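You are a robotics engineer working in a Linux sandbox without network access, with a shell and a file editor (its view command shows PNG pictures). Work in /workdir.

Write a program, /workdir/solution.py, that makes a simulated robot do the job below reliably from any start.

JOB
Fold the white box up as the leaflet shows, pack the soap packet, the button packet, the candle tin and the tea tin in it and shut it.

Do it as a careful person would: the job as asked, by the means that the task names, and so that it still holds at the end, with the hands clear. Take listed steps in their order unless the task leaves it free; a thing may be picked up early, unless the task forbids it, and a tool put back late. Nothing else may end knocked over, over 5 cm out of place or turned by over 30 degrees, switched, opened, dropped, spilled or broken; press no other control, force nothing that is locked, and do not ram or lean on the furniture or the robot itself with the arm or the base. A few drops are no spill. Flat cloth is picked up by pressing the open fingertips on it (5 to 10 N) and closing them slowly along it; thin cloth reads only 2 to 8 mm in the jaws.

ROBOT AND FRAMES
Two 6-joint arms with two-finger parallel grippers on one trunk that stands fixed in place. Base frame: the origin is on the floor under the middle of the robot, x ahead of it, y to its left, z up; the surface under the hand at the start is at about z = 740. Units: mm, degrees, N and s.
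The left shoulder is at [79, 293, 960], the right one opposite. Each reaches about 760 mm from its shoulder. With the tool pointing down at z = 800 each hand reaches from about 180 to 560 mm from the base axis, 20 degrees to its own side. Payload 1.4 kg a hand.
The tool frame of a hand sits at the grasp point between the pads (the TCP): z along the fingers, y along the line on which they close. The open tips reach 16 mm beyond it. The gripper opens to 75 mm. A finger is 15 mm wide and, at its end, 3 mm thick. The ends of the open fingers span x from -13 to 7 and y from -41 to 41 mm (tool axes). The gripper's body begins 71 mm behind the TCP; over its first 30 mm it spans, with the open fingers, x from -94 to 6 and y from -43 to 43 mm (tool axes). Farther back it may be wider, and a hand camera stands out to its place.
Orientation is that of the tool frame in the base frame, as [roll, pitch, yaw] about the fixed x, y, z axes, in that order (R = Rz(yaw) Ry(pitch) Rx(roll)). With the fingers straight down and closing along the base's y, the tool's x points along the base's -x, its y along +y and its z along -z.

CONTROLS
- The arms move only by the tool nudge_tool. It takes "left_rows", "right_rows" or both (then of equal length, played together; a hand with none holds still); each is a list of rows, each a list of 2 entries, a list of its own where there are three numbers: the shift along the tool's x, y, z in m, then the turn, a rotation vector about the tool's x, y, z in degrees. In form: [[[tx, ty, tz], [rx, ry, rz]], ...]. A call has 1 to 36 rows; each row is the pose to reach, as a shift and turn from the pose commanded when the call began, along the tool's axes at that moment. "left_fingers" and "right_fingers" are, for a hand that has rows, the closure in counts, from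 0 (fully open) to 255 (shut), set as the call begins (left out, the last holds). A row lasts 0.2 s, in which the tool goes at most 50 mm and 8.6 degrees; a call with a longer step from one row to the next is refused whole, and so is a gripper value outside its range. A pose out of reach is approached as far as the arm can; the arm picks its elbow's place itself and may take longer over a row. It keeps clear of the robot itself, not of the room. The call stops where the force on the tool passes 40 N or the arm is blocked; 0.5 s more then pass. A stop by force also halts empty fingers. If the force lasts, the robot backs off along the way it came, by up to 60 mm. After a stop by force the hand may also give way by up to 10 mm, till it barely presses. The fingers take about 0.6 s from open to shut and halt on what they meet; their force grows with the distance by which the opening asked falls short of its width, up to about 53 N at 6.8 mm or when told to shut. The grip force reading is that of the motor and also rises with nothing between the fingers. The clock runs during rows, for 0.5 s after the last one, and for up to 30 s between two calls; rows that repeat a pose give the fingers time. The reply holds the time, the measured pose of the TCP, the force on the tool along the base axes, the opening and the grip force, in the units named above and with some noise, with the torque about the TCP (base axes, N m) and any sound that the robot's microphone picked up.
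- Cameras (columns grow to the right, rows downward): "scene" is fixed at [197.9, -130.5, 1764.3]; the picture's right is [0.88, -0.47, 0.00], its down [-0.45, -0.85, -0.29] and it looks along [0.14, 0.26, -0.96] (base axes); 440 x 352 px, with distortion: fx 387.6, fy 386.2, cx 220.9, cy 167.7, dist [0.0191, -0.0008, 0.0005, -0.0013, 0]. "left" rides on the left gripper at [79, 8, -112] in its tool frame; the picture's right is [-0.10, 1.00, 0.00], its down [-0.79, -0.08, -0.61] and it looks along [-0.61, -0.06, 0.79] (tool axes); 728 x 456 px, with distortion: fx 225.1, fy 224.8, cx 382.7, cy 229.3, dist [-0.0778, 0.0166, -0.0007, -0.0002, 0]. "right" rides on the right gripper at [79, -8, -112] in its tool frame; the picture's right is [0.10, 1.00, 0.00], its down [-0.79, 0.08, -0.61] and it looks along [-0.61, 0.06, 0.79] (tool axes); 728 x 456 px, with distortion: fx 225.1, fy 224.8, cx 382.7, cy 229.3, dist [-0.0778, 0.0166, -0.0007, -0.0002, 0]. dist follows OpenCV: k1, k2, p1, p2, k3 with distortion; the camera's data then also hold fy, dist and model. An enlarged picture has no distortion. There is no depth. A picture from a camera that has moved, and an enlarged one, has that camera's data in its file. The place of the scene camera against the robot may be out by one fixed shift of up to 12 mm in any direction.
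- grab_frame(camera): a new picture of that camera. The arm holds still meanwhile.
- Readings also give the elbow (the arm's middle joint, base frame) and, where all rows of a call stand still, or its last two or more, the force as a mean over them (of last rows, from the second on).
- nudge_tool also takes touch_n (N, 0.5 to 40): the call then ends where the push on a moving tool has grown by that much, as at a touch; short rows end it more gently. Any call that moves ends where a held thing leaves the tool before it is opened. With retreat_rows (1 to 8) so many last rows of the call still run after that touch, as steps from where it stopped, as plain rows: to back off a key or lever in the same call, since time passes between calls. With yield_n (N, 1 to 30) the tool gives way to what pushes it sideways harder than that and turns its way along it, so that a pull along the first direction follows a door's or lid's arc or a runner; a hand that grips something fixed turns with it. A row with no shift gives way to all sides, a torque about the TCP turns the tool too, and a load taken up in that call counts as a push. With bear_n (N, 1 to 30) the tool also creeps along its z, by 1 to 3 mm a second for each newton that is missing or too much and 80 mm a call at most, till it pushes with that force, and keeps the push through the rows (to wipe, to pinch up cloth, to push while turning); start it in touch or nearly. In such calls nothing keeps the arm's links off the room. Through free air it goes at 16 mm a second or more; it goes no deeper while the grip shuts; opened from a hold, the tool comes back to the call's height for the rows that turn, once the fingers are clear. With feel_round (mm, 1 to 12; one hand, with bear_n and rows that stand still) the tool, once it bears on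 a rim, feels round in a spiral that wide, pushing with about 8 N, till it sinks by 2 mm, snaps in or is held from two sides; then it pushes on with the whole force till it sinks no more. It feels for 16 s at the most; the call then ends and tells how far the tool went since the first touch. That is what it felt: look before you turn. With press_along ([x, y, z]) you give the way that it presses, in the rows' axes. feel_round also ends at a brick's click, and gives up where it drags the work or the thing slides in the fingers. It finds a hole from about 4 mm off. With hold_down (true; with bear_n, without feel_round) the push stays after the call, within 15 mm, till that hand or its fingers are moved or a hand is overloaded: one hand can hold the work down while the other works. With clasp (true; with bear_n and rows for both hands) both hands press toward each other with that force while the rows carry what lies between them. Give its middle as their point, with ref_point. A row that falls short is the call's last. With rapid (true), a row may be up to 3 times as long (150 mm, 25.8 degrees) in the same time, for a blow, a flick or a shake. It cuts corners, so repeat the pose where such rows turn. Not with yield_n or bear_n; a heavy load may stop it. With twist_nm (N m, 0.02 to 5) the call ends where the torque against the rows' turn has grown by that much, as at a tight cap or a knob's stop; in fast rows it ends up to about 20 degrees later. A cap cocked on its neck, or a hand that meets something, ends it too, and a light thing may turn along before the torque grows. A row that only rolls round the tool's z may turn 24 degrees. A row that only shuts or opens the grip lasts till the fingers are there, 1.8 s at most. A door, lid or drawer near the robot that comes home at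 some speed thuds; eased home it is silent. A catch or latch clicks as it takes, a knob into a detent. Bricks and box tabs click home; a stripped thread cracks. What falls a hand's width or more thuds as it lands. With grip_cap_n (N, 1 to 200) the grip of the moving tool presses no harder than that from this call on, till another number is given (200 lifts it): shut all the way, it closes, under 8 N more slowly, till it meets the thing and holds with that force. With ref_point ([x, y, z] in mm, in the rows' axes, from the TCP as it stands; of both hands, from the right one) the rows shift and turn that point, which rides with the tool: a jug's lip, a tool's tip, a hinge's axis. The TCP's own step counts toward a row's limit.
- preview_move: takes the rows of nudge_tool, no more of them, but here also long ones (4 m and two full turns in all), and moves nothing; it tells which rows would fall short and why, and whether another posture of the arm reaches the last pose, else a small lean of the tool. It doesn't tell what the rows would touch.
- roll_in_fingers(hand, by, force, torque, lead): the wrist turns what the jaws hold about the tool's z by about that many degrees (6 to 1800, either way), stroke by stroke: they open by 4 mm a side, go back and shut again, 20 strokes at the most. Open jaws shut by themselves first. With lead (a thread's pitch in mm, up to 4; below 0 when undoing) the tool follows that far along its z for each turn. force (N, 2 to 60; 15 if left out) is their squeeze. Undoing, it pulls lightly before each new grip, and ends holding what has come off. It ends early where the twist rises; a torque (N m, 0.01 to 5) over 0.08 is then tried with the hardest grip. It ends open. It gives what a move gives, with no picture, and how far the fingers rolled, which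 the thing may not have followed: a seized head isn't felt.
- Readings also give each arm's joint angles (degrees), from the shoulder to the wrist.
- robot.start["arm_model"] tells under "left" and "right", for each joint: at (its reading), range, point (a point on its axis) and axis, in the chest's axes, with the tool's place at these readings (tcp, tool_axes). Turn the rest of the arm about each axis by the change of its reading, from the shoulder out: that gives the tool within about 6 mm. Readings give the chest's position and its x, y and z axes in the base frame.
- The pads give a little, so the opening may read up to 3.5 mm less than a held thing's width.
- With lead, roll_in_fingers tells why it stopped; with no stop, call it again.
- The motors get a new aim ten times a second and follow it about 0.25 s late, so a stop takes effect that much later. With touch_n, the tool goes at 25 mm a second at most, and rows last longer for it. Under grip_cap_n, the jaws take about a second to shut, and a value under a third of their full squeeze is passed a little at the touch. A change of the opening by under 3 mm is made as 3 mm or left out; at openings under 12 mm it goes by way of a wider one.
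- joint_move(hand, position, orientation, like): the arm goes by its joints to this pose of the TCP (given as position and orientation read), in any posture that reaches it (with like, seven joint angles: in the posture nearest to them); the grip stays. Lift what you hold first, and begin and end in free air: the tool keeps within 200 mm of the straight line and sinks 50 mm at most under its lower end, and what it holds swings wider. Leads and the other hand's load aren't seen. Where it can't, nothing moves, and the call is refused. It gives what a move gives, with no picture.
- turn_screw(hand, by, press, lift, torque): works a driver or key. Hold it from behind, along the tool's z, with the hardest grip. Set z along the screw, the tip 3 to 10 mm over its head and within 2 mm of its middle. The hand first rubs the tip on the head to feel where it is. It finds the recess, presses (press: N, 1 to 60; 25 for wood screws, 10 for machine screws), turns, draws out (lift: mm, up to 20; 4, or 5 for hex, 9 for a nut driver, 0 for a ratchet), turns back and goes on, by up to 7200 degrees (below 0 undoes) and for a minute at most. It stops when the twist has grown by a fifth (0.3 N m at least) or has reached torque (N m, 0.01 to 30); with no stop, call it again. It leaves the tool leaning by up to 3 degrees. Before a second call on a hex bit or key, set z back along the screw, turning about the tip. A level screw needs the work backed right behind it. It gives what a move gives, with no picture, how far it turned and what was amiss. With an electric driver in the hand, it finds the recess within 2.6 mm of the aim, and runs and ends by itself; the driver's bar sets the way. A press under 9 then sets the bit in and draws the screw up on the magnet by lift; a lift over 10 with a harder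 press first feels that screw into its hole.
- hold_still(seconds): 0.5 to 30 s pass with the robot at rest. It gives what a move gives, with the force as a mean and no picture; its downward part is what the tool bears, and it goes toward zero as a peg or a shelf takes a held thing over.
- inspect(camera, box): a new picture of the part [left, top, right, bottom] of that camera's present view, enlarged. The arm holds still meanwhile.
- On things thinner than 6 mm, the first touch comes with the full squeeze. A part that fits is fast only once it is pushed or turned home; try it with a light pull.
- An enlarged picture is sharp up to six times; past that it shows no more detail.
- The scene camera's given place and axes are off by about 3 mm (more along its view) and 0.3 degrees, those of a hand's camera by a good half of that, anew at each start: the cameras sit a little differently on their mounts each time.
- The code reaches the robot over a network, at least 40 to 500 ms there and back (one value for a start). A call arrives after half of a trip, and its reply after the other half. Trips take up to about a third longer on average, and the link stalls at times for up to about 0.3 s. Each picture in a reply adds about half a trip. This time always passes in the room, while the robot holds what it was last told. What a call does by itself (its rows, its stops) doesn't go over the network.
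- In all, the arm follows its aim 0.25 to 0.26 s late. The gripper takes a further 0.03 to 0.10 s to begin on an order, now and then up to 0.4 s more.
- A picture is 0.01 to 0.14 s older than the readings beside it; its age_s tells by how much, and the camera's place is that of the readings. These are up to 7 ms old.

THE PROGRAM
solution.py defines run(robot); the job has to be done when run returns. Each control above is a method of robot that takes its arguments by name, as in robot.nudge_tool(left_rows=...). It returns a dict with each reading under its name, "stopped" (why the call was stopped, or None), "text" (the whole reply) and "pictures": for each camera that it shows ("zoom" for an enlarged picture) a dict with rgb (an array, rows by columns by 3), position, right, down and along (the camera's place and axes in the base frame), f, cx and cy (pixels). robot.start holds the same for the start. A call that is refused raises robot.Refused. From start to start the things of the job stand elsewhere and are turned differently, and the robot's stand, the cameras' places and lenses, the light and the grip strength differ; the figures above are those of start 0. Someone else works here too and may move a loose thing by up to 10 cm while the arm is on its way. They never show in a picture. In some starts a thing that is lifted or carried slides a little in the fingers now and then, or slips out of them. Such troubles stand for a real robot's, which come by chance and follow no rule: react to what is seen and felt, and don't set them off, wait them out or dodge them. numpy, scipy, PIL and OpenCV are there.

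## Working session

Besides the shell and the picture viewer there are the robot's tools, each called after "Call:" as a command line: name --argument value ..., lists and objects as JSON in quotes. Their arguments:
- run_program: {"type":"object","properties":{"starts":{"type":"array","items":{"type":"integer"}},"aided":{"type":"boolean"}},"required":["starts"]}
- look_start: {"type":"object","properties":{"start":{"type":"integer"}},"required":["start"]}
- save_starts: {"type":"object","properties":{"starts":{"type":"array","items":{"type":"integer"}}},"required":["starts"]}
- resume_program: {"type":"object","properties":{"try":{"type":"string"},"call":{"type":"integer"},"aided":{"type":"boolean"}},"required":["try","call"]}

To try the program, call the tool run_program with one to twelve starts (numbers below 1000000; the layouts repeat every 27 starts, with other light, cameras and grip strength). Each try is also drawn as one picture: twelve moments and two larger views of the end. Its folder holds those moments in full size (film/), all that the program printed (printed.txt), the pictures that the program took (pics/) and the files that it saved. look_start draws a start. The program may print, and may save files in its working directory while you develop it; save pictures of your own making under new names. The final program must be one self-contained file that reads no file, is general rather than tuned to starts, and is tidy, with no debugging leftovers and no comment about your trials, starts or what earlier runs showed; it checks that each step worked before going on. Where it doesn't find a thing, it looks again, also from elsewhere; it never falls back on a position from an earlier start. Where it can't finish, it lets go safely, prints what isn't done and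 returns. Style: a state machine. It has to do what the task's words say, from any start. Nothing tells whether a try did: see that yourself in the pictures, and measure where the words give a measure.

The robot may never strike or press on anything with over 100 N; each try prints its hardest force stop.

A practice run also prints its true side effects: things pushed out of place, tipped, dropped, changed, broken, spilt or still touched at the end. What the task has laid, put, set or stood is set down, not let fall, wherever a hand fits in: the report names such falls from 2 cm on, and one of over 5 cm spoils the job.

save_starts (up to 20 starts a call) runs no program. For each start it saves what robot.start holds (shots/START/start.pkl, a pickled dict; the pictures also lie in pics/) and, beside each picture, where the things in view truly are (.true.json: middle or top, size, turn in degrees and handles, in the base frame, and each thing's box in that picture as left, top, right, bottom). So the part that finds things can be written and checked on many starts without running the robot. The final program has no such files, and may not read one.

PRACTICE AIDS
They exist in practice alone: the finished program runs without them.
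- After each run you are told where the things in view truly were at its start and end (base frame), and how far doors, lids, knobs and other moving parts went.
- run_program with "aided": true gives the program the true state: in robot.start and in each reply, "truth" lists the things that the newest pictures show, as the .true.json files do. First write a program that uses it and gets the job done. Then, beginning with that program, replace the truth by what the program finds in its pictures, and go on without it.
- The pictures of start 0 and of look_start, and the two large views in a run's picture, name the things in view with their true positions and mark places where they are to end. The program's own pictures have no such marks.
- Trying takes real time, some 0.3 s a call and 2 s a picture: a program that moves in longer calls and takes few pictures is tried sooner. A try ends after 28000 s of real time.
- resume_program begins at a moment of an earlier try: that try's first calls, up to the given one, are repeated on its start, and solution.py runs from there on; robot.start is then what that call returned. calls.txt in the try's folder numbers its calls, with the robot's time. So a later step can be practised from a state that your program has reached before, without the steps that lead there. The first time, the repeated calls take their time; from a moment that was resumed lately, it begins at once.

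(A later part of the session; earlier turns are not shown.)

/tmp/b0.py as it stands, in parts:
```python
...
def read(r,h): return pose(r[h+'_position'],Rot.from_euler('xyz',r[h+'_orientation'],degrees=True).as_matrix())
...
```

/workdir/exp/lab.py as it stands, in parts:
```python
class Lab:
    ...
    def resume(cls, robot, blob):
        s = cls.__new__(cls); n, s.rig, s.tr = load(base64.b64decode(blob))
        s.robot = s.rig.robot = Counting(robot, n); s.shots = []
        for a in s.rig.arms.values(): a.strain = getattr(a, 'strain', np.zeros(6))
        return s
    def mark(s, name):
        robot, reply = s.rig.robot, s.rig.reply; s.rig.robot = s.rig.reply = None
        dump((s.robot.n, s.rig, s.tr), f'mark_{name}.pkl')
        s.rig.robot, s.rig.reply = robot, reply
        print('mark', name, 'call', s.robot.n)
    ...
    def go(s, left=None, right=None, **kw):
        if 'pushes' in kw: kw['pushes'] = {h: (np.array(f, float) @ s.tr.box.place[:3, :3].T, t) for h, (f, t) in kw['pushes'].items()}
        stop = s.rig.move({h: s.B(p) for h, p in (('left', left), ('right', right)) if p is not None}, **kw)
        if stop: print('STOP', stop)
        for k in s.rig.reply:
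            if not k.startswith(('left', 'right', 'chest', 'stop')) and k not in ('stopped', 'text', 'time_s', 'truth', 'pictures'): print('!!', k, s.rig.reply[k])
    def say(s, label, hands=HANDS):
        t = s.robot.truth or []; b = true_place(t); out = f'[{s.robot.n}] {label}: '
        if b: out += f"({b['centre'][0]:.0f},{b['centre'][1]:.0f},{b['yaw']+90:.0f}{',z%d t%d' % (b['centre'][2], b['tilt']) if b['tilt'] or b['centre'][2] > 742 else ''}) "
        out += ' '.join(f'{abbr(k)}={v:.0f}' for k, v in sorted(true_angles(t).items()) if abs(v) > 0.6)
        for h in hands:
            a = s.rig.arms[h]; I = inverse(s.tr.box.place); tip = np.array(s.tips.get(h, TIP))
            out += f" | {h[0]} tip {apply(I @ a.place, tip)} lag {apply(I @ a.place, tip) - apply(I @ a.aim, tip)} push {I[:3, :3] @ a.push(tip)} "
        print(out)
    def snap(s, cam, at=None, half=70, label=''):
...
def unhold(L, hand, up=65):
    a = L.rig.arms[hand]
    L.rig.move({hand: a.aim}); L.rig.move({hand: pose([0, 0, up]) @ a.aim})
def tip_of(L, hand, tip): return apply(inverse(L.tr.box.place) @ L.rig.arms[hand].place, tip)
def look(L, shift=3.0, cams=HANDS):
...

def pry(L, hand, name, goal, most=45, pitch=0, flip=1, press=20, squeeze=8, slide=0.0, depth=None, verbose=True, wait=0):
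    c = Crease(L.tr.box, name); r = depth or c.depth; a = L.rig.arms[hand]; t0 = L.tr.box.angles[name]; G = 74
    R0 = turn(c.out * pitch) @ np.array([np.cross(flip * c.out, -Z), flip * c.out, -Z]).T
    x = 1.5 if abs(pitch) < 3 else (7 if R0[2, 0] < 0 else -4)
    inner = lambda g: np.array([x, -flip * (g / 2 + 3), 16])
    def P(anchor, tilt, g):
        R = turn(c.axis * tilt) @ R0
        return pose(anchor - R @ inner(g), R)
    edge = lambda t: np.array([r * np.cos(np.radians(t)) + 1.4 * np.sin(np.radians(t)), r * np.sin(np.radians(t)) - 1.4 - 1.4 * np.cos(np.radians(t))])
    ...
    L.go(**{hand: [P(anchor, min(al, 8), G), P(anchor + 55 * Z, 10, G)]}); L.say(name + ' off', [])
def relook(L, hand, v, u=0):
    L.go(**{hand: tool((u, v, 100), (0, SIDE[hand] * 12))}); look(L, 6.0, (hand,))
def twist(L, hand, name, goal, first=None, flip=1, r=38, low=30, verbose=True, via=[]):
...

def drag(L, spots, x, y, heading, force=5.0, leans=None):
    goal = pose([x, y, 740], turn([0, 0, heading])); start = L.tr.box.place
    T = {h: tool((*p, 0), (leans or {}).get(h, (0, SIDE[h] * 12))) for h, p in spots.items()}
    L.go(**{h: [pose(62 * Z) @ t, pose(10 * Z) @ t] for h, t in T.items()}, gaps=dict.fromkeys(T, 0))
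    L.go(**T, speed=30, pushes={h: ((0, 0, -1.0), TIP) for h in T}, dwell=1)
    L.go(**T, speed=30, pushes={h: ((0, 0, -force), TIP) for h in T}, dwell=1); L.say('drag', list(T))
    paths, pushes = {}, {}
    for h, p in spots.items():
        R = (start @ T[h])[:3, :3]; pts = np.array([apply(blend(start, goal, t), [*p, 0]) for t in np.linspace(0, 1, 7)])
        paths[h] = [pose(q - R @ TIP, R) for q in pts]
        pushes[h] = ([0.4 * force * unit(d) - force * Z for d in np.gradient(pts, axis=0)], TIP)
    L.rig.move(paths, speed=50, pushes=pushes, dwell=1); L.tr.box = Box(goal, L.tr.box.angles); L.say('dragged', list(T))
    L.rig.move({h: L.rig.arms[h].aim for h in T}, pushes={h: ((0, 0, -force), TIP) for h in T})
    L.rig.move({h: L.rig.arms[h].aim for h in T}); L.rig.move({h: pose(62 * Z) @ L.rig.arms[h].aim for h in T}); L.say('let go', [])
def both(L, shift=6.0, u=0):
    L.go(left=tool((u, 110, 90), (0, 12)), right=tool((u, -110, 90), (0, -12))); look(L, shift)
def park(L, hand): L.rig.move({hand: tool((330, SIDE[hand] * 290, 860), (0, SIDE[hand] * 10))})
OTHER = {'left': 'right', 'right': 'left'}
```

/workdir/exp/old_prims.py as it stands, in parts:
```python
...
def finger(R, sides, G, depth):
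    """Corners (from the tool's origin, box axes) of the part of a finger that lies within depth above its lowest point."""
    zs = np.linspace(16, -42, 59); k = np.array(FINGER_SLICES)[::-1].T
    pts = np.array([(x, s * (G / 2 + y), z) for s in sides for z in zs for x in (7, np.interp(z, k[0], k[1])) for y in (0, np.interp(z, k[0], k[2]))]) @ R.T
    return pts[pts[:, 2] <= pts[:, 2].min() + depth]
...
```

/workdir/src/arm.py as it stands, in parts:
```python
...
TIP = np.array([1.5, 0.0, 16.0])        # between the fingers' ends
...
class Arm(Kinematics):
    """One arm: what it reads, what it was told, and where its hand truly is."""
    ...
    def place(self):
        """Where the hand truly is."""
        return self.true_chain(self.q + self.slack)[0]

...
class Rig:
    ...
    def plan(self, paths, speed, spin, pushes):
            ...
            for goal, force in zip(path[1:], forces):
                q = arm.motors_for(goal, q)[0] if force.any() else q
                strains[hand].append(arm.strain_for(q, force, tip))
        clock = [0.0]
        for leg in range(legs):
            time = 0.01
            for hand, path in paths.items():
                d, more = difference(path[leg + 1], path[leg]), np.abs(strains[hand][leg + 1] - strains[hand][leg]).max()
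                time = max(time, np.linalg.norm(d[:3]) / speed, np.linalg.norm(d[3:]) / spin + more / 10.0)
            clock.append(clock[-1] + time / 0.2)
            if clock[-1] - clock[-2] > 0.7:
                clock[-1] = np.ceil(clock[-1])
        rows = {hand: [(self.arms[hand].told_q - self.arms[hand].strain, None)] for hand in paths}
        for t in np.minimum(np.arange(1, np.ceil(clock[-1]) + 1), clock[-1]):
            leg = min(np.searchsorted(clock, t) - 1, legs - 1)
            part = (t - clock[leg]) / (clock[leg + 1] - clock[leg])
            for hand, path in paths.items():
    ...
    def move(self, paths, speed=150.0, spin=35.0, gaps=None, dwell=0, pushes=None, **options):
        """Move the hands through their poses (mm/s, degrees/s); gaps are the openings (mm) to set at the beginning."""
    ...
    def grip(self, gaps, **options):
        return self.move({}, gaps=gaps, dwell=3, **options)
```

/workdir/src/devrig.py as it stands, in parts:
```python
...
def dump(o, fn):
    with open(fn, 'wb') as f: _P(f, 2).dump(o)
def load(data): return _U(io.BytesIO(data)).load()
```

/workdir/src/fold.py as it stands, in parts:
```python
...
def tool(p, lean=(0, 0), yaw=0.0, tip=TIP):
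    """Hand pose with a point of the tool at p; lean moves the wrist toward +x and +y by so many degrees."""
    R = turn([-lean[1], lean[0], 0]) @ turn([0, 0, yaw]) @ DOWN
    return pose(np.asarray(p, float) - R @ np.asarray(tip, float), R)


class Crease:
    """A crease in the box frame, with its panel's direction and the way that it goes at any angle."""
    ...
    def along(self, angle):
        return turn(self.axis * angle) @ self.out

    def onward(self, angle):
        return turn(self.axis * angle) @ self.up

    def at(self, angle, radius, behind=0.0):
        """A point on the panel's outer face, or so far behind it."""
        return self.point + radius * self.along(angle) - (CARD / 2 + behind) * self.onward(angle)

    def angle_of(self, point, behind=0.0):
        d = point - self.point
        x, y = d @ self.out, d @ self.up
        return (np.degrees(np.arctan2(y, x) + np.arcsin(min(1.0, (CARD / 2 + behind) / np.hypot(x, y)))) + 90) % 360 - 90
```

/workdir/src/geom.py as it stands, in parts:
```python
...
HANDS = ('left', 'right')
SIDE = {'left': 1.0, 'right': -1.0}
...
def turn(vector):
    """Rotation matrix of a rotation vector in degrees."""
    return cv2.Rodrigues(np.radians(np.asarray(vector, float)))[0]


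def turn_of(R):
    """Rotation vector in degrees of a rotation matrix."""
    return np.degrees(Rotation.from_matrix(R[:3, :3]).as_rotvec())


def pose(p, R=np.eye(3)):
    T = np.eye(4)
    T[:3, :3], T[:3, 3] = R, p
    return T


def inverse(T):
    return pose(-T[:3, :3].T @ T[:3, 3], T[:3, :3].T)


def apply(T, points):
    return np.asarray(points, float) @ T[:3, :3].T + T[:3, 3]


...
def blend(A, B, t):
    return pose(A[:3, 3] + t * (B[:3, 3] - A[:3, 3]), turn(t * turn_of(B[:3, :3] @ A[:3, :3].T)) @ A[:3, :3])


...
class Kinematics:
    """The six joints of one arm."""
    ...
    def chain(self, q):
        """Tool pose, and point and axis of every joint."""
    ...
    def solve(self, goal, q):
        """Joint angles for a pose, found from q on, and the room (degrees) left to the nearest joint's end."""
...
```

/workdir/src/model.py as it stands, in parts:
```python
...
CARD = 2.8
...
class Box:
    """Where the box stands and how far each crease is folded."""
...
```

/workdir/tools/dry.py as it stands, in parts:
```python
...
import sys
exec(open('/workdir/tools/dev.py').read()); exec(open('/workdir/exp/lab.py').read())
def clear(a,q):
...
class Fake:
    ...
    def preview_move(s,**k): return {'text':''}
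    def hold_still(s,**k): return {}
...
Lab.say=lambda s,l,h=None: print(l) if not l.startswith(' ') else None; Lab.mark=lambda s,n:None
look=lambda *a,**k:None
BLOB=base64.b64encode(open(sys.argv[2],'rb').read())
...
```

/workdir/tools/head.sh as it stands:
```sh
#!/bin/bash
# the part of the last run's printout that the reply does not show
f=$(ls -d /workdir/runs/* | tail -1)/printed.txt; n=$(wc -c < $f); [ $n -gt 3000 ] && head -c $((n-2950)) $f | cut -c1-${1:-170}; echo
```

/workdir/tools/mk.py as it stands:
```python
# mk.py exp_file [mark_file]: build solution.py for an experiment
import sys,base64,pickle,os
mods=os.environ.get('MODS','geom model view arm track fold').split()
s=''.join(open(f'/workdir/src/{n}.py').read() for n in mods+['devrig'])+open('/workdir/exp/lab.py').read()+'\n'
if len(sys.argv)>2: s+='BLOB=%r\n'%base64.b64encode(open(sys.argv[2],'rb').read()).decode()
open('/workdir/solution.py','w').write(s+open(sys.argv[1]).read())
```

```bash
cd /workdir; tools/head.sh 150
```

```text
[24] drag: (367,-48,-2)  | l tip [  0.9 118.    3.2] lag [0.8 3.  3.1] push [-0.  -0.7 -6.6]  | r tip [   0.8 -116.4    2.3] lag [ 1.  -1.3  2.3] push
[26] dragged: (346,-31,0)  | l tip [  9.4 109.7   3. ] lag [ 9.3 -5.3  3. ] push [-2.4  1.2 -5.8]  | r tip [   8.1 -1
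```

```bash
cd /workdir
python3 - <<'EOF'
s=open('/workdir/exp/lab.py').read()
a=s.index('def pry('); b=s.index('def relook(')
s=s[:a]+'''def facing(L, hand, c, lean=0.0, pitch=0.0):
    """Tool axes that close along a crease's outward direction, and the side (+-1 in tool y) of the outer finger."""
    flip = np.sign((L.tr.box.place[:3, :3] @ c.out)[1])
    return turn(-c.axis * lean) @ turn(flip * c.out * pitch) @ np.array([np.cross(flip * c.out, -Z), flip * c.out, -Z]).T, flip
def pry(L, hand, name, goal=24, press=22, squeeze=14, slide=0.0, depth=None, rest=None):
    c = Crease(L.tr.box, name); r = depth or c.depth; a = L.rig.arms[hand]; G = 74
    R0, flip = facing(L, hand, c)
    inner = lambda g: np.array([1.5, -flip * (g / 2 + 1), 16])
    def P(anchor, tilt, g):
        R = turn(c.axis * tilt) @ R0
        return pose(anchor - R @ inner(g), R)
    anchor = c.point + slide * c.axis + (r + 4 - G - 1) * c.out + CARD / 2 * Z
    a0 = -np.degrees(CARD / G) - 0.8
    push = lambda g, f=press: {hand: ((0, 0, -f), inner(g))}
    L.tips[hand] = inner(G)
    L.go(**{hand: [P(anchor + 55 * Z, 0, G), P(anchor + 10 * Z, a0, G)]}, gaps={hand: G}, grip_cap_n=squeeze)
    L.go(**{hand: P(anchor - 3 * Z, a0, G)}, speed=30, pushes=push(0, 1.0), dwell=1)
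    L.go(**{hand: P(anchor, a0, G - 4)}, speed=30, pushes=push(G * 0.8), dwell=1)
    L.go(**{hand: P(anchor, a0, G - 4)}, gaps={hand: G - 14}, grip_cap_n=squeeze, pushes=push(G * 0.8), dwell=3)
    g = a.gap; L.tips[hand] = inner(g); L.say(f"{name} squeezed gap {g}", [hand])
    anchor[:2] = tip_of(L, hand, inner(g))[:2]; back = g + 1 - r
    def state(t):
        d = np.array([back + r * np.cos(np.radians(t)), r * np.sin(np.radians(t)) - CARD])
        return np.degrees(np.arctan2(d[1], d[0])), np.hypot(*d) - 1
    L.go(**{hand: [P(anchor, *state(t)) for t in np.linspace(0, goal, 5)[1:]]}, spin=12, pushes=push(g * 1.2), dwell=2); L.say(f'   gap {a.gap}', [])
    L.go(**{hand: P(anchor, state(goal)[0], G)}, gaps={hand: 75}, pushes=push(G), dwell=1)
    L.go(**{hand: [P(anchor, state(goal)[0], G), P(anchor + 55 * Z, 0, G)]}); L.say(name + ' pried', [])
def sweep(L, hand, name, goal, radius, lean=40, slide=0.0, depth=None, wait=0, leave=True, pitch=0, step=18, G=75, verbose=False):
    c = Crease(L.tr.box, name); depth = depth or c.depth
    R, flip = facing(L, hand, c, lean, pitch)
    tip = np.array([1.5, flip * (G / 2 + 1.5), 14.5]); L.tips[hand] = tip
    P = lambda p: pose(p + slide * c.axis - R @ tip, R)
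    A = lambda t: P(c.at(t, radius, 2))
    start = c.point + (depth + 10) * c.out
    L.go(**{hand: [P(start + 50 * Z), P(start + 10 * Z)]}, gaps={hand: G})
    L.go(**{hand: P(start)}, speed=30, pushes={hand: ((0, 0, -1.0), tip)}, dwell=1)
    L.go(**{hand: P(start + 1.5 * Z - 16 * c.out)}, speed=20, pushes={hand: (-2.5 * c.out - 1.0 * Z, tip)}, dwell=1); L.say(name + ' in', [hand])
    T, last = 2.0, 8
    for t in [18] + list(np.linspace(30, goal, 1 + int(np.ceil((goal - 30) / step)))) + [goal]:
        ts = np.linspace(last, t, 3)[1:]; last = t
        L.go(**{hand: [A(t) for t in ts]}, speed=40, pushes={hand: ([T * c.onward(t) - (2 if t < 40 else 0) * c.along(t) for t in ts], tip)}, dwell=1)
        a = c.angle_of(tip_of(L, hand, tip), 2); f = L.tr.box.place[:3, :3].T @ L.rig.arms[hand].push(tip); T = min(f @ c.onward(a), 8.0)
        if verbose or t == goal: L.say(f'   {t:.0f} reads {a:.0f} r {np.linalg.norm(np.cross(tip_of(L, hand, tip) - c.point, c.axis)):.0f} ax {-f @ c.along(a):.1f} tr {T:.1f}', [])
    if wait: L.robot.hold_still(seconds=wait)
    if not leave: return
    back = 0.6 * (goal - 11) - 20
    L.go(**{hand: [A(t) for t in np.linspace(goal, back, 6)] + [P(c.at(back, radius, 12) + 40 * Z)]}, speed=80); L.say(name + ' rests', [])
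def item(L, name):
    for t in L.robot.truth:
        if t['name'].startswith(name): L.items[name] = t
    return L.items[name]
def carry(L, hand, name, p, yaw, to, yaw2, level=740.0, opening=62):
    h = 3.5; A = lambda q, y, z: tool((*q[:2], z), (0, 0), y)
    L.rig.move({hand: [A(p, yaw, 805), A(p, yaw, 770)]}, gaps={hand: 70})
    L.rig.move({hand: A(p, yaw, 740 + h + 2)}, speed=50, dwell=1)
    z = apply(L.rig.arms[hand].place, TIP)[2]
    L.rig.grip({hand: 0}, grip_cap_n=12); L.rig.move({hand: L.rig.arms[hand].aim}, dwell=3); print(name, 'gap', L.rig.arms[hand].gap, 'z', round(z, 1))
    L.rig.move({hand: [A(p, yaw, 815), A(to, yaw2, 815), A(to, yaw2, level + 20)]}, spin=50)
    L.rig.move({hand: A(to, yaw2, level + z - 740 - 3)}, speed=30, dwell=1)
    L.rig.grip({hand: opening}); L.rig.move({hand: A(to, yaw2, 815)})
'''+s[b:]
s=s.replace("""L.tr.box = Box(goal, L.tr.box.angles); L.say('dragged', list(T))
""","""L.tr.box = Box(goal, L.tr.box.angles)
    more = {h: pose(np.r_[(L.rig.arms[h].aim - L.rig.arms[h].place)[:2, 3], 0]) @ paths[h][-1] for h in T}
    L.rig.move(more, speed=50, pushes={h: (pushes[h][0][-1], TIP) for h in T}, dwell=1); L.say('dragged', [])
""").replace("L.say('drag', list(T))","pass").replace("def drag(L, spots, x, y, heading, force=5.0, leans=None):","def drag(L, spots, x, y, heading, force=5.0, leans=None):\n    box_turn = L.tr.box.place[:3, :3].T")
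s=s.replace("T = {h: tool((*p, 0), (leans or {}).get(h, (0, SIDE[h] * 12))) for h, p in spots.items()}","T = {h: upright(L, (*p, 0), (leans or {}).get(h, (0, SIDE[h] * 15))) for h, p in spots.items()}").replace("\n    box_turn = L.tr.box.place[:3, :3].T","")
s=s.replace("np.linspace(0, 1, 7)","np.linspace(0, 1, 10)")
s+='''
def upright(L, p, lean=(0, 0), yaw=0):
    """Pose in the box frame of a hand whose lean and yaw are given in the base frame."""
    return inverse(L.tr.box.place) @ tool(apply(L.tr.box.place, p), lean, yaw)
def hold(L, hand, u, v, lean, force=14.0, yaw=0):
    T = lambda w: upright(L, (u, v, w), lean, yaw)
    L.go(**{hand: [T(65), T(12)]}, gaps={hand: 0})
    L.go(**{hand: T(0)}, speed=30, pushes={hand: ((0, 0, -1.0), TIP)}, dwell=1)
    L.go(**{hand: T(2)}, pushes={hand: ((0, 0, -force), TIP)}, dwell=1)
def both(L, shift=6.0, x=None, y=0):
    x = x or L.tr.box.place[0, 3]
    L.rig.move({h: tool((x, y + SIDE[h] * 110, 830), (0, SIDE[h] * 12)) for h in HANDS}); look(L, shift)
'''
open('/workdir/exp/lab.py','w').write(s)
EOF
cat > exp/e15.py <<'EOF'
def run(robot):
    L=Lab.resume(robot,BLOB)
    carry(L,'left','candle',(323,162),0,(290,390),0); carry(L,'left','soap',(405,237),-29,(400,390),0)
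    drag(L,{'left':(0,115),'right':(0,-115)},338,0,0); both(L,12)
    for hand in HANDS:
        s=SIDE[hand]; H=OTHER[hand]; park(L,H)
        pry(L,hand,hand+' side'); relook(L,hand,s*100)
        L.go(**{hand:tool((0,s*170,90),(0,s*30))})
        hold(L,H,0,-s*25,(0,-s*20),14)
        sweep(L,hand,hand+' side',140,39,wait=8,verbose=hand=='left')
        unhold(L,H)
    both(L); L.mark('sides')
    for H in HANDS:
        s=SIDE[H]; hand=OTHER[H]
        L.go(**{H:tool((60,s*170,100),(0,s*25)),hand:tool((40,-s*130,80),(0,0))})
        hold(L,H,150,s*75,(-8,s*33),force=12)
        twist(L,hand,hand+' back ear',140,flip=1,verbose=H=='left')
        twist(L,hand,H+' front ear',148,flip=-1,via=[tool((-40,0,70),(0,-s*8),s*50)],verbose=H=='left')
        L.go(**{hand:[tool((-40,0,75),(0,-s*8),s*70),tool((0,-s*130,90),(0,-s*10),0)]},spin=60)
        unhold(L,H,70)
    both(L); L.mark('ears')
EOF
python3 tools/dry.py exp/e15.py runs/014_start20/mark_cal.pkl 2>&1 | grep "WARN\|Fail\|Err"| tail -20; python3 tools/mk.py exp/e15.py runs/014_start20/mark_cal.pkl
```

```text
(no output)
```

Call:
resume_program --try "014_start20" --call 18 --aided true

```text
start 20: the program crashed; ended at 290 s after 218 calls; force stops 0; side effects: flat box lid is still touched; picture: runs/028_start20/film.png
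truly, at the start (base frame, mm): white box middle [367.0, -48.0, 741.0], turned -92.0 degrees; soap packet middle [405.0, 237.0, 749.0], turned 151.0 degrees; white box inside top [369.0, -48.0, 743.0], turned -92.0 degrees; button packet middle [279.0, -283.0, 749.0], turned 14.0 degrees; candle tin middle [323.0, 162.0, 750.0], turned -76.0 degrees; tea tin middle [466.0, -270.0, 750.0], turned -94.0 degrees; white box left front ear middle [277.0, 75.0, 741.0], turned to -0.0 degrees (shut 90.0, open 0.0); white box right side middle [363.0, -168.0, 741.0], turned to 0.0 degrees (shut 90.0, open 0.0); white box left side middle [372.0, 72.0, 741.0], turned to 0.0 degrees (shut 90.0, open 0.0); white box right front ear middle [268.0, -165.0, 741.0], turned to -0.0 degrees (shut 90.0, open 0.0); white box right back ear middle [455.0, -171.0, 741.0], turned to 0.0 degrees (shut 90.0, open 0.0); white box front wall middle [275.0, -45.0, 741.0], turned to -0.0 degrees (shut 90.0, open 0.0); white box left back ear middle [464.0, 68.0, 741.0], turned to 0.0 degrees (shut 90.0, open 0.0); white box wall top middle [248.0, -44.0, 741.0], turned to -0.0 degrees (shut 90.0, open 0.0); white box inner wall middle [221.0, -43.0, 741.0], turned to -0.0 degrees (shut 90.0, open 0.0); white box back wall middle [460.0, -52.0, 741.0], turned to -0.0 degrees (shut 90.0, open 0.0)
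truly, at the end (base frame, mm): white box middle [343.0, -9.0, 742.0], turned -89.0 degrees; soap packet middle [400.0, 388.0, 749.0], turned -180.0 degrees; white box inside top [345.0, -9.0, 743.0], turned -89.0 degrees; button packet middle [279.0, -283.0, 749.0], turned 14.0 degrees; tea tin middle [466.0, -270.0, 750.0], turned -94.0 degrees; white box left lid wing middle [524.0, 104.0, 742.0], turned to 0.1 degrees (shut 90.0, open 0.0); white box left front ear middle [268.0, 62.0, 770.0], turned to 75.0 degrees (shut 90.0, open 0.0); white box left back ear middle [433.0, 94.0, 765.0], turned to -1.1 degrees (shut 90.0, open 0.0); white box left side middle [341.0, 92.0, 765.0], turned to 80.1 degrees (shut 90.0, open 0.0); white box lid middle [523.0, -5.0, 741.0], turned to 0.1 degrees (shut 90.0, open 0.0); white box back wall middle [436.0, -7.0, 742.0], turned to -0.1 degrees (shut 90.0, open 0.0); white box front wall middle [250.0, -11.0, 742.0], turned to 0.1 degrees (shut 90.0, open 0.0); white box wall top middle [223.0, -11.0, 742.0], turned to -0.0 degrees (shut 90.0, open 0.0); white box inner wall middle [197.0, -12.0, 742.0], turned to -0.0 degrees (shut 90.0, open 0.0); white box lid flap middle [606.0, -4.0, 742.0], turned to 0.0 degrees (shut 90.0, open 0.0); white box right front ear middle [250.0, -112.0, 765.0], turned to -0.9 degrees (shut 90.0, open 0.0)
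truly, parts that move: white box left front ear turns from 90 (shut) to 0 (open) degrees: -0 at the start, -3.5 to 141.5 on the way, 75 at the end; white box right side turns from 90 (shut) to 0 (open) degrees: 0 at the start, 0 to 137.5 on the way, 79.3 at the end; white box left side turns from 90 (shut) to 0 (open) degrees: 0 at the start, 0 to 136.2 on the way, 80.1 at the end; white box right front ear turns from 90 (shut) to 0 (open) degrees: -0 at the start, -6.2 to -0 on the way, -0.9 at the end; white box right back ear turns from 90 (shut) to 0 (open) degrees: 0 at the start, -6.2 to 138.8 on the way, 73.2 at the end; white box front wall turns from 90 (shut) to 0 (open) degrees: -0 at the start, -0 to 0.2 on the way, 0.1 at the end; white box left back ear turns from 90 (shut) to 0 (open) degrees: 0 at the start, -3.5 to 0.1 on the way, -1.1 at the end; white box wall top turns from 90 (shut) to 0 (open) degrees: -0 at the start, -0 to -0 on the way, -0 at the end
7 -102.2   35.6] lag [0.7 2.4 4.7] push [ 0.   0.2 -1.6] 
[206]   gripped 6.5: (341,-6,0) LBE=-1 LS=81 RBE=2 RFE=-1 RS=82 | r tip [ 104.9 -100.4   31.2] lag [ 1.4 -1.1 -0.1] push [-0.2  0.1  0.1] 
[208]   46 gap 2.3: (341,-6,0,z742 t1) LBE=-1 LS=81 RBE=45 RFE=-1 RS=86 | r tip [ 93.7 -72.3  33.1] lag [ 1.7 -0.9 -0.1] push [ 0.4  0.  -0.3] 
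[210]   93 gap 2.3: (341,-6,0) LBE=-1 LS=81 RBE=92 RFE=-1 RS=86 | r tip [ 64.5 -60.8  34.2] lag [0.9 0.1 0.2] push [ 0.2 -0.2 -0.1] 
[212]   140 gap 2.3: (341,-6,0,z742 t1) back=1 LBE=-1 LS=81 RBE=139 RFE=-1 RS=86 | r tip [ 36.  -74.4  33.2] lag [-0.4 -0.   0.3] push [ 0.5  0.2 -0.6] 
[218] right back ear rests: (341,-6,0) LBE=-1 LS=81 RBE=73 RFE=-1 RS=79
[220] left front ear over: (341,-6,0) LBE=-1 LFE=-1 LS=81 | r tip [-100.6  104.2   34.1] lag [ 2.7 -0.3  3.2] push [-0.2  0.  -1.1] 
[222]   gripped 5.3: (341,-6,0) LBE=-1 LFE=3 LS=84 | r tip [-103.3   96.6   28.7] lag [ 0.4 -2.6 -2.6] push [ 0.2 -0.   0.7] 
[224]   49 gap 2.3: (341,-6,0,z743 t1) LBE=-1 LFE=47 LS=86 lid=1 | r tip [-91.4  68.3  33.1] lag [-0.5 -1.7 -0.2] push [ 0.5 -0.2  0.1] 
[226]   98 gap 2.3: (341,-6,0,z743 t1) LBE=-1 LFE=97 LS=86 | r tip [-60.9  59.6  33.6] lag [-0.6 -1.3 -0.3] push [ 0.4  0.1 -0. ] 
[228]   148 gap 2.7: (343,-9,1,z742 t1) LBE=-1 LFE=141 LS=84 | r tip [-35.1  71.1  31.8] lag [-1.5 -7.3 -0.9] push [ 0.8  1.1 -0.4] 
[234] left front ear rests: (343,-9,1) LBE=-1 LFE=75 LS=80
Traceback (most recent call last):
  File "solution.py", line 941, in run
    L.go(**{hand:[tool((-40,0,75),(0,-s*8),s*70),tool((0,-s*130,90),(0,-s*10),0)]},spin=60)
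    ~~~~^^^^^^^^^^^^^^^^^^^^^^^^^^^^^^^^^^^^^^^^^^^^^^^^^^^^^^^^^^^^^^^^^^^^^^^^^^^^^^^^^^^
  File "solution.py", line 748, in go
    stop = s.rig.move({h: s.B(p) for h, p in (('left', left), ('right', right)) if p is not None}, **kw)
  File "solution.py", line 512, in move
    self.take(self.robot.nudge_tool(**options))
              ~~~~~~~~~~~~~~~~~~~~~^^^^^^^^^^^
  File "solution.py", line 710, in call
    r = getattr(s.robot, name)(**kw)
Refused: row 4 steps farther than a row can; nothing moved
```

```bash
cd /workdir; tools/head.sh 150
```

```text
candle gap 44.8 z 747.6
soap gap 39.5 z 748.6
[60] dragged: (342,-7,0) 
[66] let go: (341,-6,0) 
[70] look 0.99 [341.9  -7.1 740. ] -0.7 true ([341.0, -6.0, 742.0], 0.0) 
[80] left side squeezed gap 69.9: (341,-5,0)  | l tip [-1.  76.9  1.3] lag [-1.1  4.1 -1.5] push [ -0.2  -1.1 -21.8] 
[82]    gap 66.9: (341,-5,0) LS=22
[86] left side pried: (341,-5,0) LS=6
[89] look 1.00 [341.7  -5.8 740. ] -0.7 true ([341.0, -5.0, 742.0], 0.0) LS=6
[103] left side in: (341,-5,0) LS=9 | l tip [ -0.8 140.7   1.9] lag [-0.9  2.9 -1. ] push [ 0.  -2.8 -0.9] 
[105]    18 reads 14 r 42 ax 2.3 tr 2.0: (341,-5,0) LS=18
[107]    30 reads 20 r 42 ax 1.0 tr 3.5: (341,-5,0) LS=22
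[109]    46 reads 36 r 40 ax -0.6 tr 4.6: (341,-5,0) LS=36
[111]    61 reads 59 r 40 ax 0.6 tr 4.7: (341,-5,0) LS=56
[113]    77 reads 79 r 39 ax -0.5 tr 4.1: (341,-5,0) LS=78
[115]    93 reads 94 r 39 ax -0.4 tr 3.3: (341,-5,0) LS=93
[117]    109 reads 106 r 39 ax 0.4 tr 3.6: (341,-5,0) LS=105
[119]    124 reads 122 r 38 ax 0.1 tr 3.5: (341,-5,0) LS=121
[121]    140 reads 136 r 37 ax 0.4 tr 4.4: (341,-5,0) LBE=-1 LFE=-1 LS=135
[123]    140 reads 137 r 37 ax 0.3 tr 4.9: (341,-5,0) LBE=-3 LFE=-3 LS=136
[126] left side rests: (341,-5,0) LBE=-1 LFE=-1 LS=81
[140] right side squeezed gap 70.3: (341,-6,0) LS=81 | r tip [ -1.4 -75.4   0.2] lag [-1.2 -2.7 -2.6] push [ -0.2   0.7 -20.8] 
[142]    gap 68.8: (341,-6,0) LS=81 RS=22
[146] right side pried: (341,-6,0) LS=81 RS=6
[149] look 0.93 [342.3  -5.7 740. ] -0.7 true ([341.0, -6.0, 742.0], 0.0) LS=81 RS=5
[163] right side in: (341,-6,0) LBE=-1 LFE=-1 LS=81 RS=10 | r tip [  -0.1 -141.6    2. ] lag [ 0.1 -3.8 -0.9] push [ 0.   3.1 -1.5] 
[181]    140 reads 134 r 35 ax 0.1 
```

```bash
cd /workdir
python3 - <<'EOF'
s=open('/workdir/src/arm.py').read()
s=s.replace("np.linalg.norm(d[3:]) / spin + more / 10.0","np.linalg.norm(d[3:]) / min(spin, 39.0) + more / 10.0")
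open('/workdir/src/arm.py','w').write(s)
s=open('/workdir/exp/lab.py').read()
s+='''
def shift(L, hand, side, x, y, heading, u=0):
    goal = pose([x, y, 740], turn([0, 0, heading])); start = L.tr.box.place; s = SIDE[side]; L.tips[hand] = TIP
    v = s * (96.5 + 35 * np.cos(np.radians(L.tr.box.angles[side + ' side'])) / 2); T = lambda w: tool((u, v, w), (0, -s * 0), 0)
    L.go(**{hand: [T(70), T(27)]}, gaps={hand: 44}, speed=100, dwell=1)
    L.rig.grip({hand: 0}, grip_cap_n=30); print('side gap', L.rig.arms[hand].gap)
    L.rig.move({hand: [blend(start, goal, t) @ T(27) for t in np.linspace(0, 1, 8)[1:]]}, speed=70, spin=25, dwell=1)
    L.tr.box = Box(goal, L.tr.box.angles); L.rig.grip({hand: 36}); L.go(**{hand: T(70)}); L.say('shifted', [])
def push_to(L, hand, R, tip, pts, normal, F, label, **kw):
    """Move a tip through points, pushing with F along the normals; gives the force measured along the last one."""
    L.tips[hand] = tip
    L.go(**{hand: [pose(p - R @ tip, R) for p in pts]}, speed=40, pushes={hand: ([F * n for n in normal], tip)}, dwell=1, **kw)
    f = L.tr.box.place[:3, :3].T @ L.rig.arms[hand].push(tip); L.say(label, [hand])
    return f @ normal[-1]
'''
open('/workdir/exp/lab.py','w').write(s)
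s=open('/workdir/src/devrig.py').read()
open('/workdir/src/devrig.py','w').write(s)
EOF
cat > exp/e16.py <<'EOF'
def run(robot):
    L=Lab.resume(robot,BLOB)
    for H in HANDS:
        s=SIDE[H]; hand=OTHER[H]
        L.go(**{H:tool((60,s*170,100),(0,s*25)),hand:tool((40,-s*130,80),(0,0))})
        hold(L,H,150,s*75,(-8,s*33),force=12)
        twist(L,hand,hand+' back ear',143,flip=1,verbose=False)
        twist(L,hand,H+' front ear',153,flip=-1,via=[tool((-40,0,70),(0,-s*8),s*50)],verbose=False,r=42,low=32)
        L.go(**{hand:[tool((-40,0,75),(0,-s*8),s*70),tool((0,-s*130,90),(0,-s*10),0)]},spin=60)
        unhold(L,H,70)
    both(L); L.mark('ears')
    park(L,'left'); shift(L,'right','right',335,0,90); both(L); L.mark('across')
    park(L,'left'); pry(L,'right','rim',depth=52.5); both(L,y=-50)
    L.go(right=upright(L,(-190,0,80),(0,-30))); hold(L,'left',5,0,(0,25),20)
    sweep(L,'right','front',104,88,depth=99.5,G=30,verbose=True,step=15,leave=False); L.snap('right'); L.snap('left')
    L.mark('wall')
EOF
grep "mark sides" runs/028_start20/printed.txt; python3 tools/dry.py exp/e16.py runs/028_start20/mark_sides.pkl 2>&1 | grep "WARN\|Fail\|Err"| tail -20; python3 tools/mk.py exp/e16.py runs/028_start20/mark_sides.pkl
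```

```text
mark sides call 194
AttributeError: 'Fake' object has no attribute 'grab_frame'
```

```bash
cd /workdir; sed -i 's/^look=lambda/Lab.snap=lambda *a,**k:None\nlook=lambda/' tools/dry.py; python3 tools/dry.py exp/e16.py runs/028_start20/mark_sides.pkl 2>&1 | grep "WARN\|Fail\|Err"| tail -20
```

```text
(no output)
```

Call:
resume_program --try "028_start20" --call 194 --aided true

```text
start 20: the program crashed; ended at 318 s after 59 calls; force stops 0; side effects: flat box lid is still touched; picture: runs/029_start20/film.png
truly, at the start (base frame, mm): white box middle [367.0, -48.0, 741.0], turned -92.0 degrees; soap packet middle [405.0, 237.0, 749.0], turned 151.0 degrees; white box inside top [369.0, -48.0, 743.0], turned -92.0 degrees; button packet middle [279.0, -283.0, 749.0], turned 14.0 degrees; candle tin middle [323.0, 162.0, 750.0], turned -76.0 degrees; tea tin middle [466.0, -270.0, 750.0], turned -94.0 degrees; white box left front ear middle [277.0, 75.0, 741.0], turned to -0.0 degrees (shut 90.0, open 0.0); white box right side middle [363.0, -168.0, 741.0], turned to 0.0 degrees (shut 90.0, open 0.0); white box left side middle [372.0, 72.0, 741.0], turned to 0.0 degrees (shut 90.0, open 0.0); white box right front ear middle [268.0, -165.0, 741.0], turned to -0.0 degrees (shut 90.0, open 0.0); white box right back ear middle [455.0, -171.0, 741.0], turned to 0.0 degrees (shut 90.0, open 0.0); white box front wall middle [275.0, -45.0, 741.0], turned to -0.0 degrees (shut 90.0, open 0.0); white box left back ear middle [464.0, 68.0, 741.0], turned to 0.0 degrees (shut 90.0, open 0.0); white box wall top middle [248.0, -44.0, 741.0], turned to -0.0 degrees (shut 90.0, open 0.0); white box inner wall middle [221.0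, -43.0, 741.0], turned to -0.0 degrees (shut 90.0, open 0.0); white box back wall middle [460.0, -52.0, 741.0], turned to -0.0 degrees (shut 90.0, open 0.0)
truly, at the end (base frame, mm): white box middle [341.0, -6.0, 742.0], turned -90.0 degrees; soap packet middle [400.0, 388.0, 749.0], turned -180.0 degrees; white box inside top [343.0, -6.0, 743.0], turned -90.0 degrees; button packet middle [279.0, -283.0, 749.0], turned 14.0 degrees; candle tin middle [290.0, 387.0, 750.0], turned -77.0 degrees; tea tin middle [466.0, -270.0, 750.0], turned -94.0 degrees; white box right lid wing middle [524.0, -116.0, 742.0], turned to 0.1 degrees (shut 90.0, open 0.0); white box left back ear middle [414.0, 70.0, 770.0], turned to 74.9 degrees (shut 90.0, open 0.0); white box right back ear middle [413.0, -82.0, 769.0], turned to 74.9 degrees (shut 90.0, open 0.0); white box lid middle [521.0, -7.0, 741.0], turned to 0.3 degrees (shut 90.0, open 0.0); white box left side middle [342.0, 95.0, 765.0], turned to 78.7 degrees (shut 90.0, open 0.0); white box back wall middle [434.0, -6.0, 742.0], turned to -0.4 degrees (shut 90.0, open 0.0); white box lid flap middle [604.0, -7.0, 742.0], turned to 0.0 degrees (shut 90.0, open 0.0); white box left front ear middle [271.0, 67.0, 770.0], turned to 80.5 degrees (shut 90.0, open 0.0); white box right side middle [341.0, -107.0, 765.0], turned to 79.4 degrees (shut 90.0, open 0.0); white box left lid wing middle [525.0, 103.0, 742.0], turned to 0.1 degrees (shut 90.0, open 0.0)
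truly, parts that move: white box left front ear turns from 90 (shut) to 0 (open) degrees: -0 at the start, -3.5 to 152.5 on the way, 80.5 at the end; white box right side turns from 90 (shut) to 0 (open) degrees: 0 at the start, 0 to 137.5 on the way, 79.4 at the end; white box left side turns from 90 (shut) to 0 (open) degrees: 0 at the start, 0 to 136.2 on the way, 78.7 at the end; white box right front ear turns from 90 (shut) to 0 (open) degrees: -0 at the start, -6.2 to -0 on the way, -0.9 at the end; white box right back ear turns from 90 (shut) to 0 (open) degrees: 0 at the start, -6.2 to 142.3 on the way, 74.9 at the end; white box front wall turns from 90 (shut) to 0 (open) degrees: -0 at the start, -0 to 0.1 on the way, 0.1 at the end; white box left back ear turns from 90 (shut) to 0 (open) degrees: 0 at the start, -3.5 to 142.4 on the way, 74.9 at the end; white box wall top turns from 90 (shut) to 0 (open) degrees: -0 at the start, -0 to -0 on the way, -0 at the end
 (341,-6,0) LBE=-1 LS=81 RBE=-1 RFE=-1 RS=87 | r tip [ 104.9 -101.2   31.2] lag [ 1.4 -1.9 -0. ] push [-0.1  0.2 -0.1] 
[208]   143 gap 2.3: (341,-6,0,z742 t1) back=1 LBE=-1 LS=81 RBE=142 RFE=-1 RS=86 | r tip [ 34.6 -76.2  33.3] lag [-0.6 -0.3  0.4] push [ 0.7  0.4 -0.9] 
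[214] right back ear rests: (341,-6,0) LBE=-1 LS=81 RBE=75 RFE=-1 RS=79
[216] left front ear over: (341,-6,0) LBE=-1 LFE=-1 LS=81 | r tip [-105.5  105.9   37.6] lag [1.7 0.7 4.8] push [-0.1  0.3 -1.7] 
[218]   gripped 2.7: (341,-6,0) LBE=-1 LFE=-2 LS=86 | r tip [-107.9   98.6   32.7] lag [-0.2 -0.8 -0.5] push [ 0.1 -0.1  0.2] 
[220]   153 gap 2.3: (341,-6,0) LBE=-1 LFE=152 LS=86 | r tip [-27.8  77.9  34.4] lag [ 0.5 -1.7 -0.2] push [ 0.1  0.2 -0.1] 
[226] left front ear rests: (341,-6,0) LBE=-1 LFE=80 LS=81
[242] left back ear over: (341,-6,0) LBE=-1 LFE=80 LS=81 RBE=75 RS=79 | l tip [103.5 102.3  36. ] lag [ 0.1 -2.2  5.1] push [-0.2 -0.3 -1.4] 
[244]   gripped 10.3: (341,-6,0) LBE=-1 LFE=80 LS=81 RBE=75 RS=79 | l tip [103.8  99.5  31.7] lag [-0.1  0.2  0.5] push [-0.2  0.1  0. ] 
[246]   143 gap 2.3: (341,-6,0) LBE=142 LFE=80 LS=86 RBE=75 RS=79 | l tip [35.5 75.7 33.4] lag [0.1 0.  0.5] push [-0.1 -0.  -0.1] 
[252] left back ear rests: (341,-6,0) LBE=75 LFE=80 LS=79 RBE=75 RS=79
Traceback (most recent call last):
  File "solution.py", line 944, in run
    twist(L,hand,H+' front ear',153,flip=-1,via=[tool((-40,0,70),(0,-s*8),s*50)],verbose=False,r=42,low=32)
    ~~~~~^^^^^^^^^^^^^^^^^^^^^^^^^^^^^^^^^^^^^^^^^^^^^^^^^^^^^^^^^^^^^^^^^^^^^^^^^^^^^^^^^^^^^^^^^^^^^^^^^^
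  File "solution.py", line 879, in twist
    L.go(**{hand: via + [P(first, s1, 36, t0 - 8), P(first, s1, 0, t0 - 8)]}, gaps={hand: 50}, speed=100, spin=60, dwell=1); L.say(name + ' over', [hand])
    ~~~~^^^^^^^^^^^^^^^^^^^^^^^^^^^^^^^^^^^^^^^^^^^^^^^^^^^^^^^^^^^^^^^^^^^^^^^^^^^^^^^^^^^^^^^^^^^^^^^^^^^^^^^^^^^^^^^^^^^
  File "solution.py", line 748, in go
    stop = s.rig.move({h: s.B(p) for h, p in (('left', left), ('right', right)) if p is not None}, **kw)
  File "solution.py", line 511, in move
    raise Failure(preview['text'])
<run_path>.Failure: left hand would fall short: row 14, 15 (row 14: the arm would meet the other arm; short by 19.0 mm and 8.0 degrees; another posture of the arm reaches the last pose)
```

```bash
cd /workdir; tools/head.sh 150 | grep -v "over\|gripped"
```

```text
(no output)
```

```bash
cd /workdir; cat > exp/e12.py <<'EOF'
def run(robot):
    A={h:Arm(robot.start,h) for h in HANDS}; rng=np.random.default_rng(1); out=[]
    while len(out)<260:
        rows={};ok=True;Ts={}
        mid=np.array([rng.uniform(300,440),rng.uniform(-60,60)]); d=rng.uniform(-1,1)*130
        for h in HANDS:
            s=SIDE[h]; lean=(rng.uniform(-15,8),s*rng.uniform(-10,45)*rng.integers(2)); yaw=-s*rng.uniform(-70,150)*rng.integers(2); z=rng.uniform(745,830)
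            Ts[h]=[tool((mid[0]+s*d,mid[1]+s*y,z),lean,yaw) for y in [230]+list(np.arange(170,-40,-7.0))]
            a=A[h]; q=a.q; qs=[]
            for T in [blend(a.told,Ts[h][0],t) for t in (0.3,0.6)]+Ts[h]:
                q,room=a.solve(T,q)
                if room<2: break
                qs.append(q)
            Ts[h]=qs[2:]
        n=min(len(t) for t in Ts.values())
        if n<14: continue
        for h in HANDS:
            steps=[inverse(A[h].told)@A[h].chain(q)[0] for q in Ts[h][:n]]
            rows[h+'_rows']=[[(T[:3,3]/1000).tolist(),turn_of(T).tolist()] for T in steps]
        try: r=robot.preview_move(**rows)
        except robot.Refused as e: continue
        out.append((Ts,r['text']))
    pickle.dump(out,open('probe.pkl','wb'))
EOF
python3 tools/mk.py exp/e12.py
```

```text
(no output)
```

Call:
run_program --starts '[20]'

```text
start 20: the program ran to its end; ended at 104 s after 260 calls; force stops 0; side effects: none; picture: runs/030_start20/film.png
truly, at the start (base frame, mm): white box middle [367.0, -48.0, 741.0], turned -92.0 degrees; soap packet middle [405.0, 237.0, 749.0], turned 151.0 degrees; white box inside top [369.0, -48.0, 743.0], turned -92.0 degrees; button packet middle [279.0, -283.0, 749.0], turned 14.0 degrees; candle tin middle [323.0, 162.0, 750.0], turned -76.0 degrees; tea tin middle [466.0, -270.0, 750.0], turned -94.0 degrees; white box left front ear middle [277.0, 75.0, 741.0], turned to -0.0 degrees (shut 90.0, open 0.0); white box right side middle [363.0, -168.0, 741.0], turned to 0.0 degrees (shut 90.0, open 0.0); white box left side middle [372.0, 72.0, 741.0], turned to 0.0 degrees (shut 90.0, open 0.0); white box right front ear middle [268.0, -165.0, 741.0], turned to -0.0 degrees (shut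 90.0, open 0.0); white box right back ear middle [455.0, -171.0, 741.0], turned to 0.0 degrees (shut 90.0, open 0.0); white box front wall middle [275.0, -45.0, 741.0], turned to -0.0 degrees (shut 90.0, open 0.0); white box left back ear middle [464.0, 68.0, 741.0], turned to 0.0 degrees (shut 90.0, open 0.0); white box wall top middle [248.0, -44.0, 741.0], turned to -0.0 degrees (shut 90.0, open 0.0); white box inner wall middle [221.0, -43.0, 741.0], turned to -0.0 degrees (shut 90.0, open 0.0); white box back wall middle [460.0, -52.0, 741.0], turned to -0.0 degrees (shut 90.0, open 0.0)
truly, at the end (base frame, mm): white box middle [367.0, -48.0, 741.0], turned -92.0 degrees; soap packet middle [405.0, 237.0, 749.0], turned 151.0 degrees; white box inside top [369.0, -48.0, 743.0], turned -92.0 degrees; button packet middle [279.0, -283.0, 749.0], turned 14.0 degrees; candle tin middle [323.0, 162.0, 750.0], turned -76.0 degrees; tea tin middle [466.0, -270.0, 750.0], turned -94.0 degrees; white box left front ear middle [277.0, 75.0, 741.0], turned to -0.0 degrees (shut 90.0, open 0.0); white box right side middle [363.0, -168.0, 741.0], turned to 0.0 degrees (shut 90.0, open 0.0); white box left side middle [372.0, 72.0, 741.0], turned to 0.0 degrees (shut 90.0, open 0.0); white box right front ear middle [268.0, -165.0, 741.0], turned to -0.0 degrees (shut 90.0, open 0.0); white box right back ear middle [455.0, -171.0, 741.0], turned to 0.0 degrees (shut 90.0, open 0.0); white box front wall middle [275.0, -45.0, 741.0], turned to -0.0 degrees (shut 90.0, open 0.0); white box left back ear middle [464.0, 68.0, 741.0], turned to 0.0 degrees (shut 90.0, open 0.0); white box wall top middle [248.0, -44.0, 741.0], turned to -0.0 degrees (shut 90.0, open 0.0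); white box inner wall middle [221.0, -43.0, 741.0], turned to -0.0 degrees (shut 90.0, open 0.0); white box back wall middle [460.0, -52.0, 741.0], turned to -0.0 degrees (shut 90.0, open 0.0)
truly, parts that move: white box left front ear turns from 90 (shut) to 0 (open) degrees: -0 at the start, -0 to -0 on the way, -0 at the end; white box right side turns from 90 (shut) to 0 (open) degrees: 0 at the start, 0 to 0 on the way, 0 at the end; white box left side turns from 90 (shut) to 0 (open) degrees: 0 at the start, 0 to 0 on the way, 0 at the end; white box right front ear turns from 90 (shut) to 0 (open) degrees: -0 at the start, -0 to -0 on the way, -0 at the end; white box right back ear turns from 90 (shut) to 0 (open) degrees: 0 at the start, 0 to 0 on the way, 0 at the end; white box front wall turns from 90 (shut) to 0 (open) degrees: -0 at the start, -0 to -0 on the way, -0 at the end; white box left back ear turns from 90 (shut) to 0 (open) degrees: 0 at the start, 0 to 0 on the way, 0 at the end; white box wall top turns from 90 (shut) to 0 (open) degrees: -0 at the start, -0 to -0 on the way, -0 at the end
```

```bash
cd /workdir; cat > tools/clash.py <<'EOF'
def _spheres(K,q):
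    T,p,_=K.chain(q); S=[]
    for name,pts in (('fin',[(-5,y,z) for y in (-25,25) for z in (0,-35)]),('body',[(x,y,-75) for x in (-70,-44,-15) for y in (-22,22)]),('motor',[(-47,0,-110),(-47,0,-140),(-47,0,-175)]),('cam',[(79,0,-112),(40,0,-118)])):
        S+=[(name,x) for x in apply(T,np.array(pts,float))]
    S+=[('wrist',x) for x in np.linspace(p[4],p[3],3)]+[('fore',x) for x in np.linspace(p[3],p[2],7)]+[('upper',x) for x in np.linspace(p[2],p[1],6)]
    return np.array([n for n,_ in S]),np.array([x for _,x in S])
EOF
cat > /tmp/pr.py <<'EOF'
exec(open('/workdir/tools/dev.py').read()); exec(open('/workdir/tools/clash.py').read())
import re
out=pickle.load(open(sorted(glob.glob('runs/*/probe.pkl'))[-1],'rb'))
st=pickle.load(open('shots/20/start.pkl','rb')); K={h:Kinematics(st,h) for h in HANDS}
data=[]
for Ts,t in out:
    ms=[(int(m[1]),m[2]) for m in re.finditer(r'\(row (\d+): ([^;]*);',t)]
    n=min(len(v) for v in Ts.values())
    k=min(ms)[0]-1 if ms else n
    if k<2: continue
    def D(k):
        (na,a),(nb,b)=[_spheres(K[h],Ts[h][k]) for h in HANDS]; return np.linalg.norm(a[:,None]-b[None],axis=2),na
    data.append((D(k-1)[0],0))
    if ms and 'other' in min(ms)[1]: data.append((D(k)[0],1))
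names=D(0)[1]; kinds=sorted(set(names)); idx=np.array([kinds.index(n) for n in names])
Ds=np.array([d for d,_ in data]); y=np.array([l for _,l in data]); print(len(y),y.sum())
from scipy.optimize import minimize
def gap(r): return (Ds-r[idx][None,:,None]-r[idx][None,None,:]).reshape(len(y),-1).min(1)
def loss(r): g=gap(r); return np.log1p(np.exp(np.where(y==1,g,-g)/4)).sum()
r=minimize(loss,np.full(len(kinds),40.),method='Powell').x; g=gap(r)
print(dict(zip(kinds,r.round()))); print('hit',np.percentile(g[y==1],[0,10,50,90,98,100]),'free',np.percentile(g[y==0],[0,2,10,50]))
EOF
python3 /tmp/pr.py
```

```text
308 66
{np.str_('body'): np.float64(-96.0), np.str_('cam'): np.float64(15.0), np.str_('fin'): np.float64(17.0), np.str_('fore'): np.float64(-166.0), np.str_('motor'): np.float64(6.0), np.str_('upper'): np.float64(66.0), np.str_('wrist'): np.float64(36.0)}
hit [-16.5  -4.2  18.8  38.   52.4  79.7] free [-74.4 -40.6 -13.7  24.3]
```

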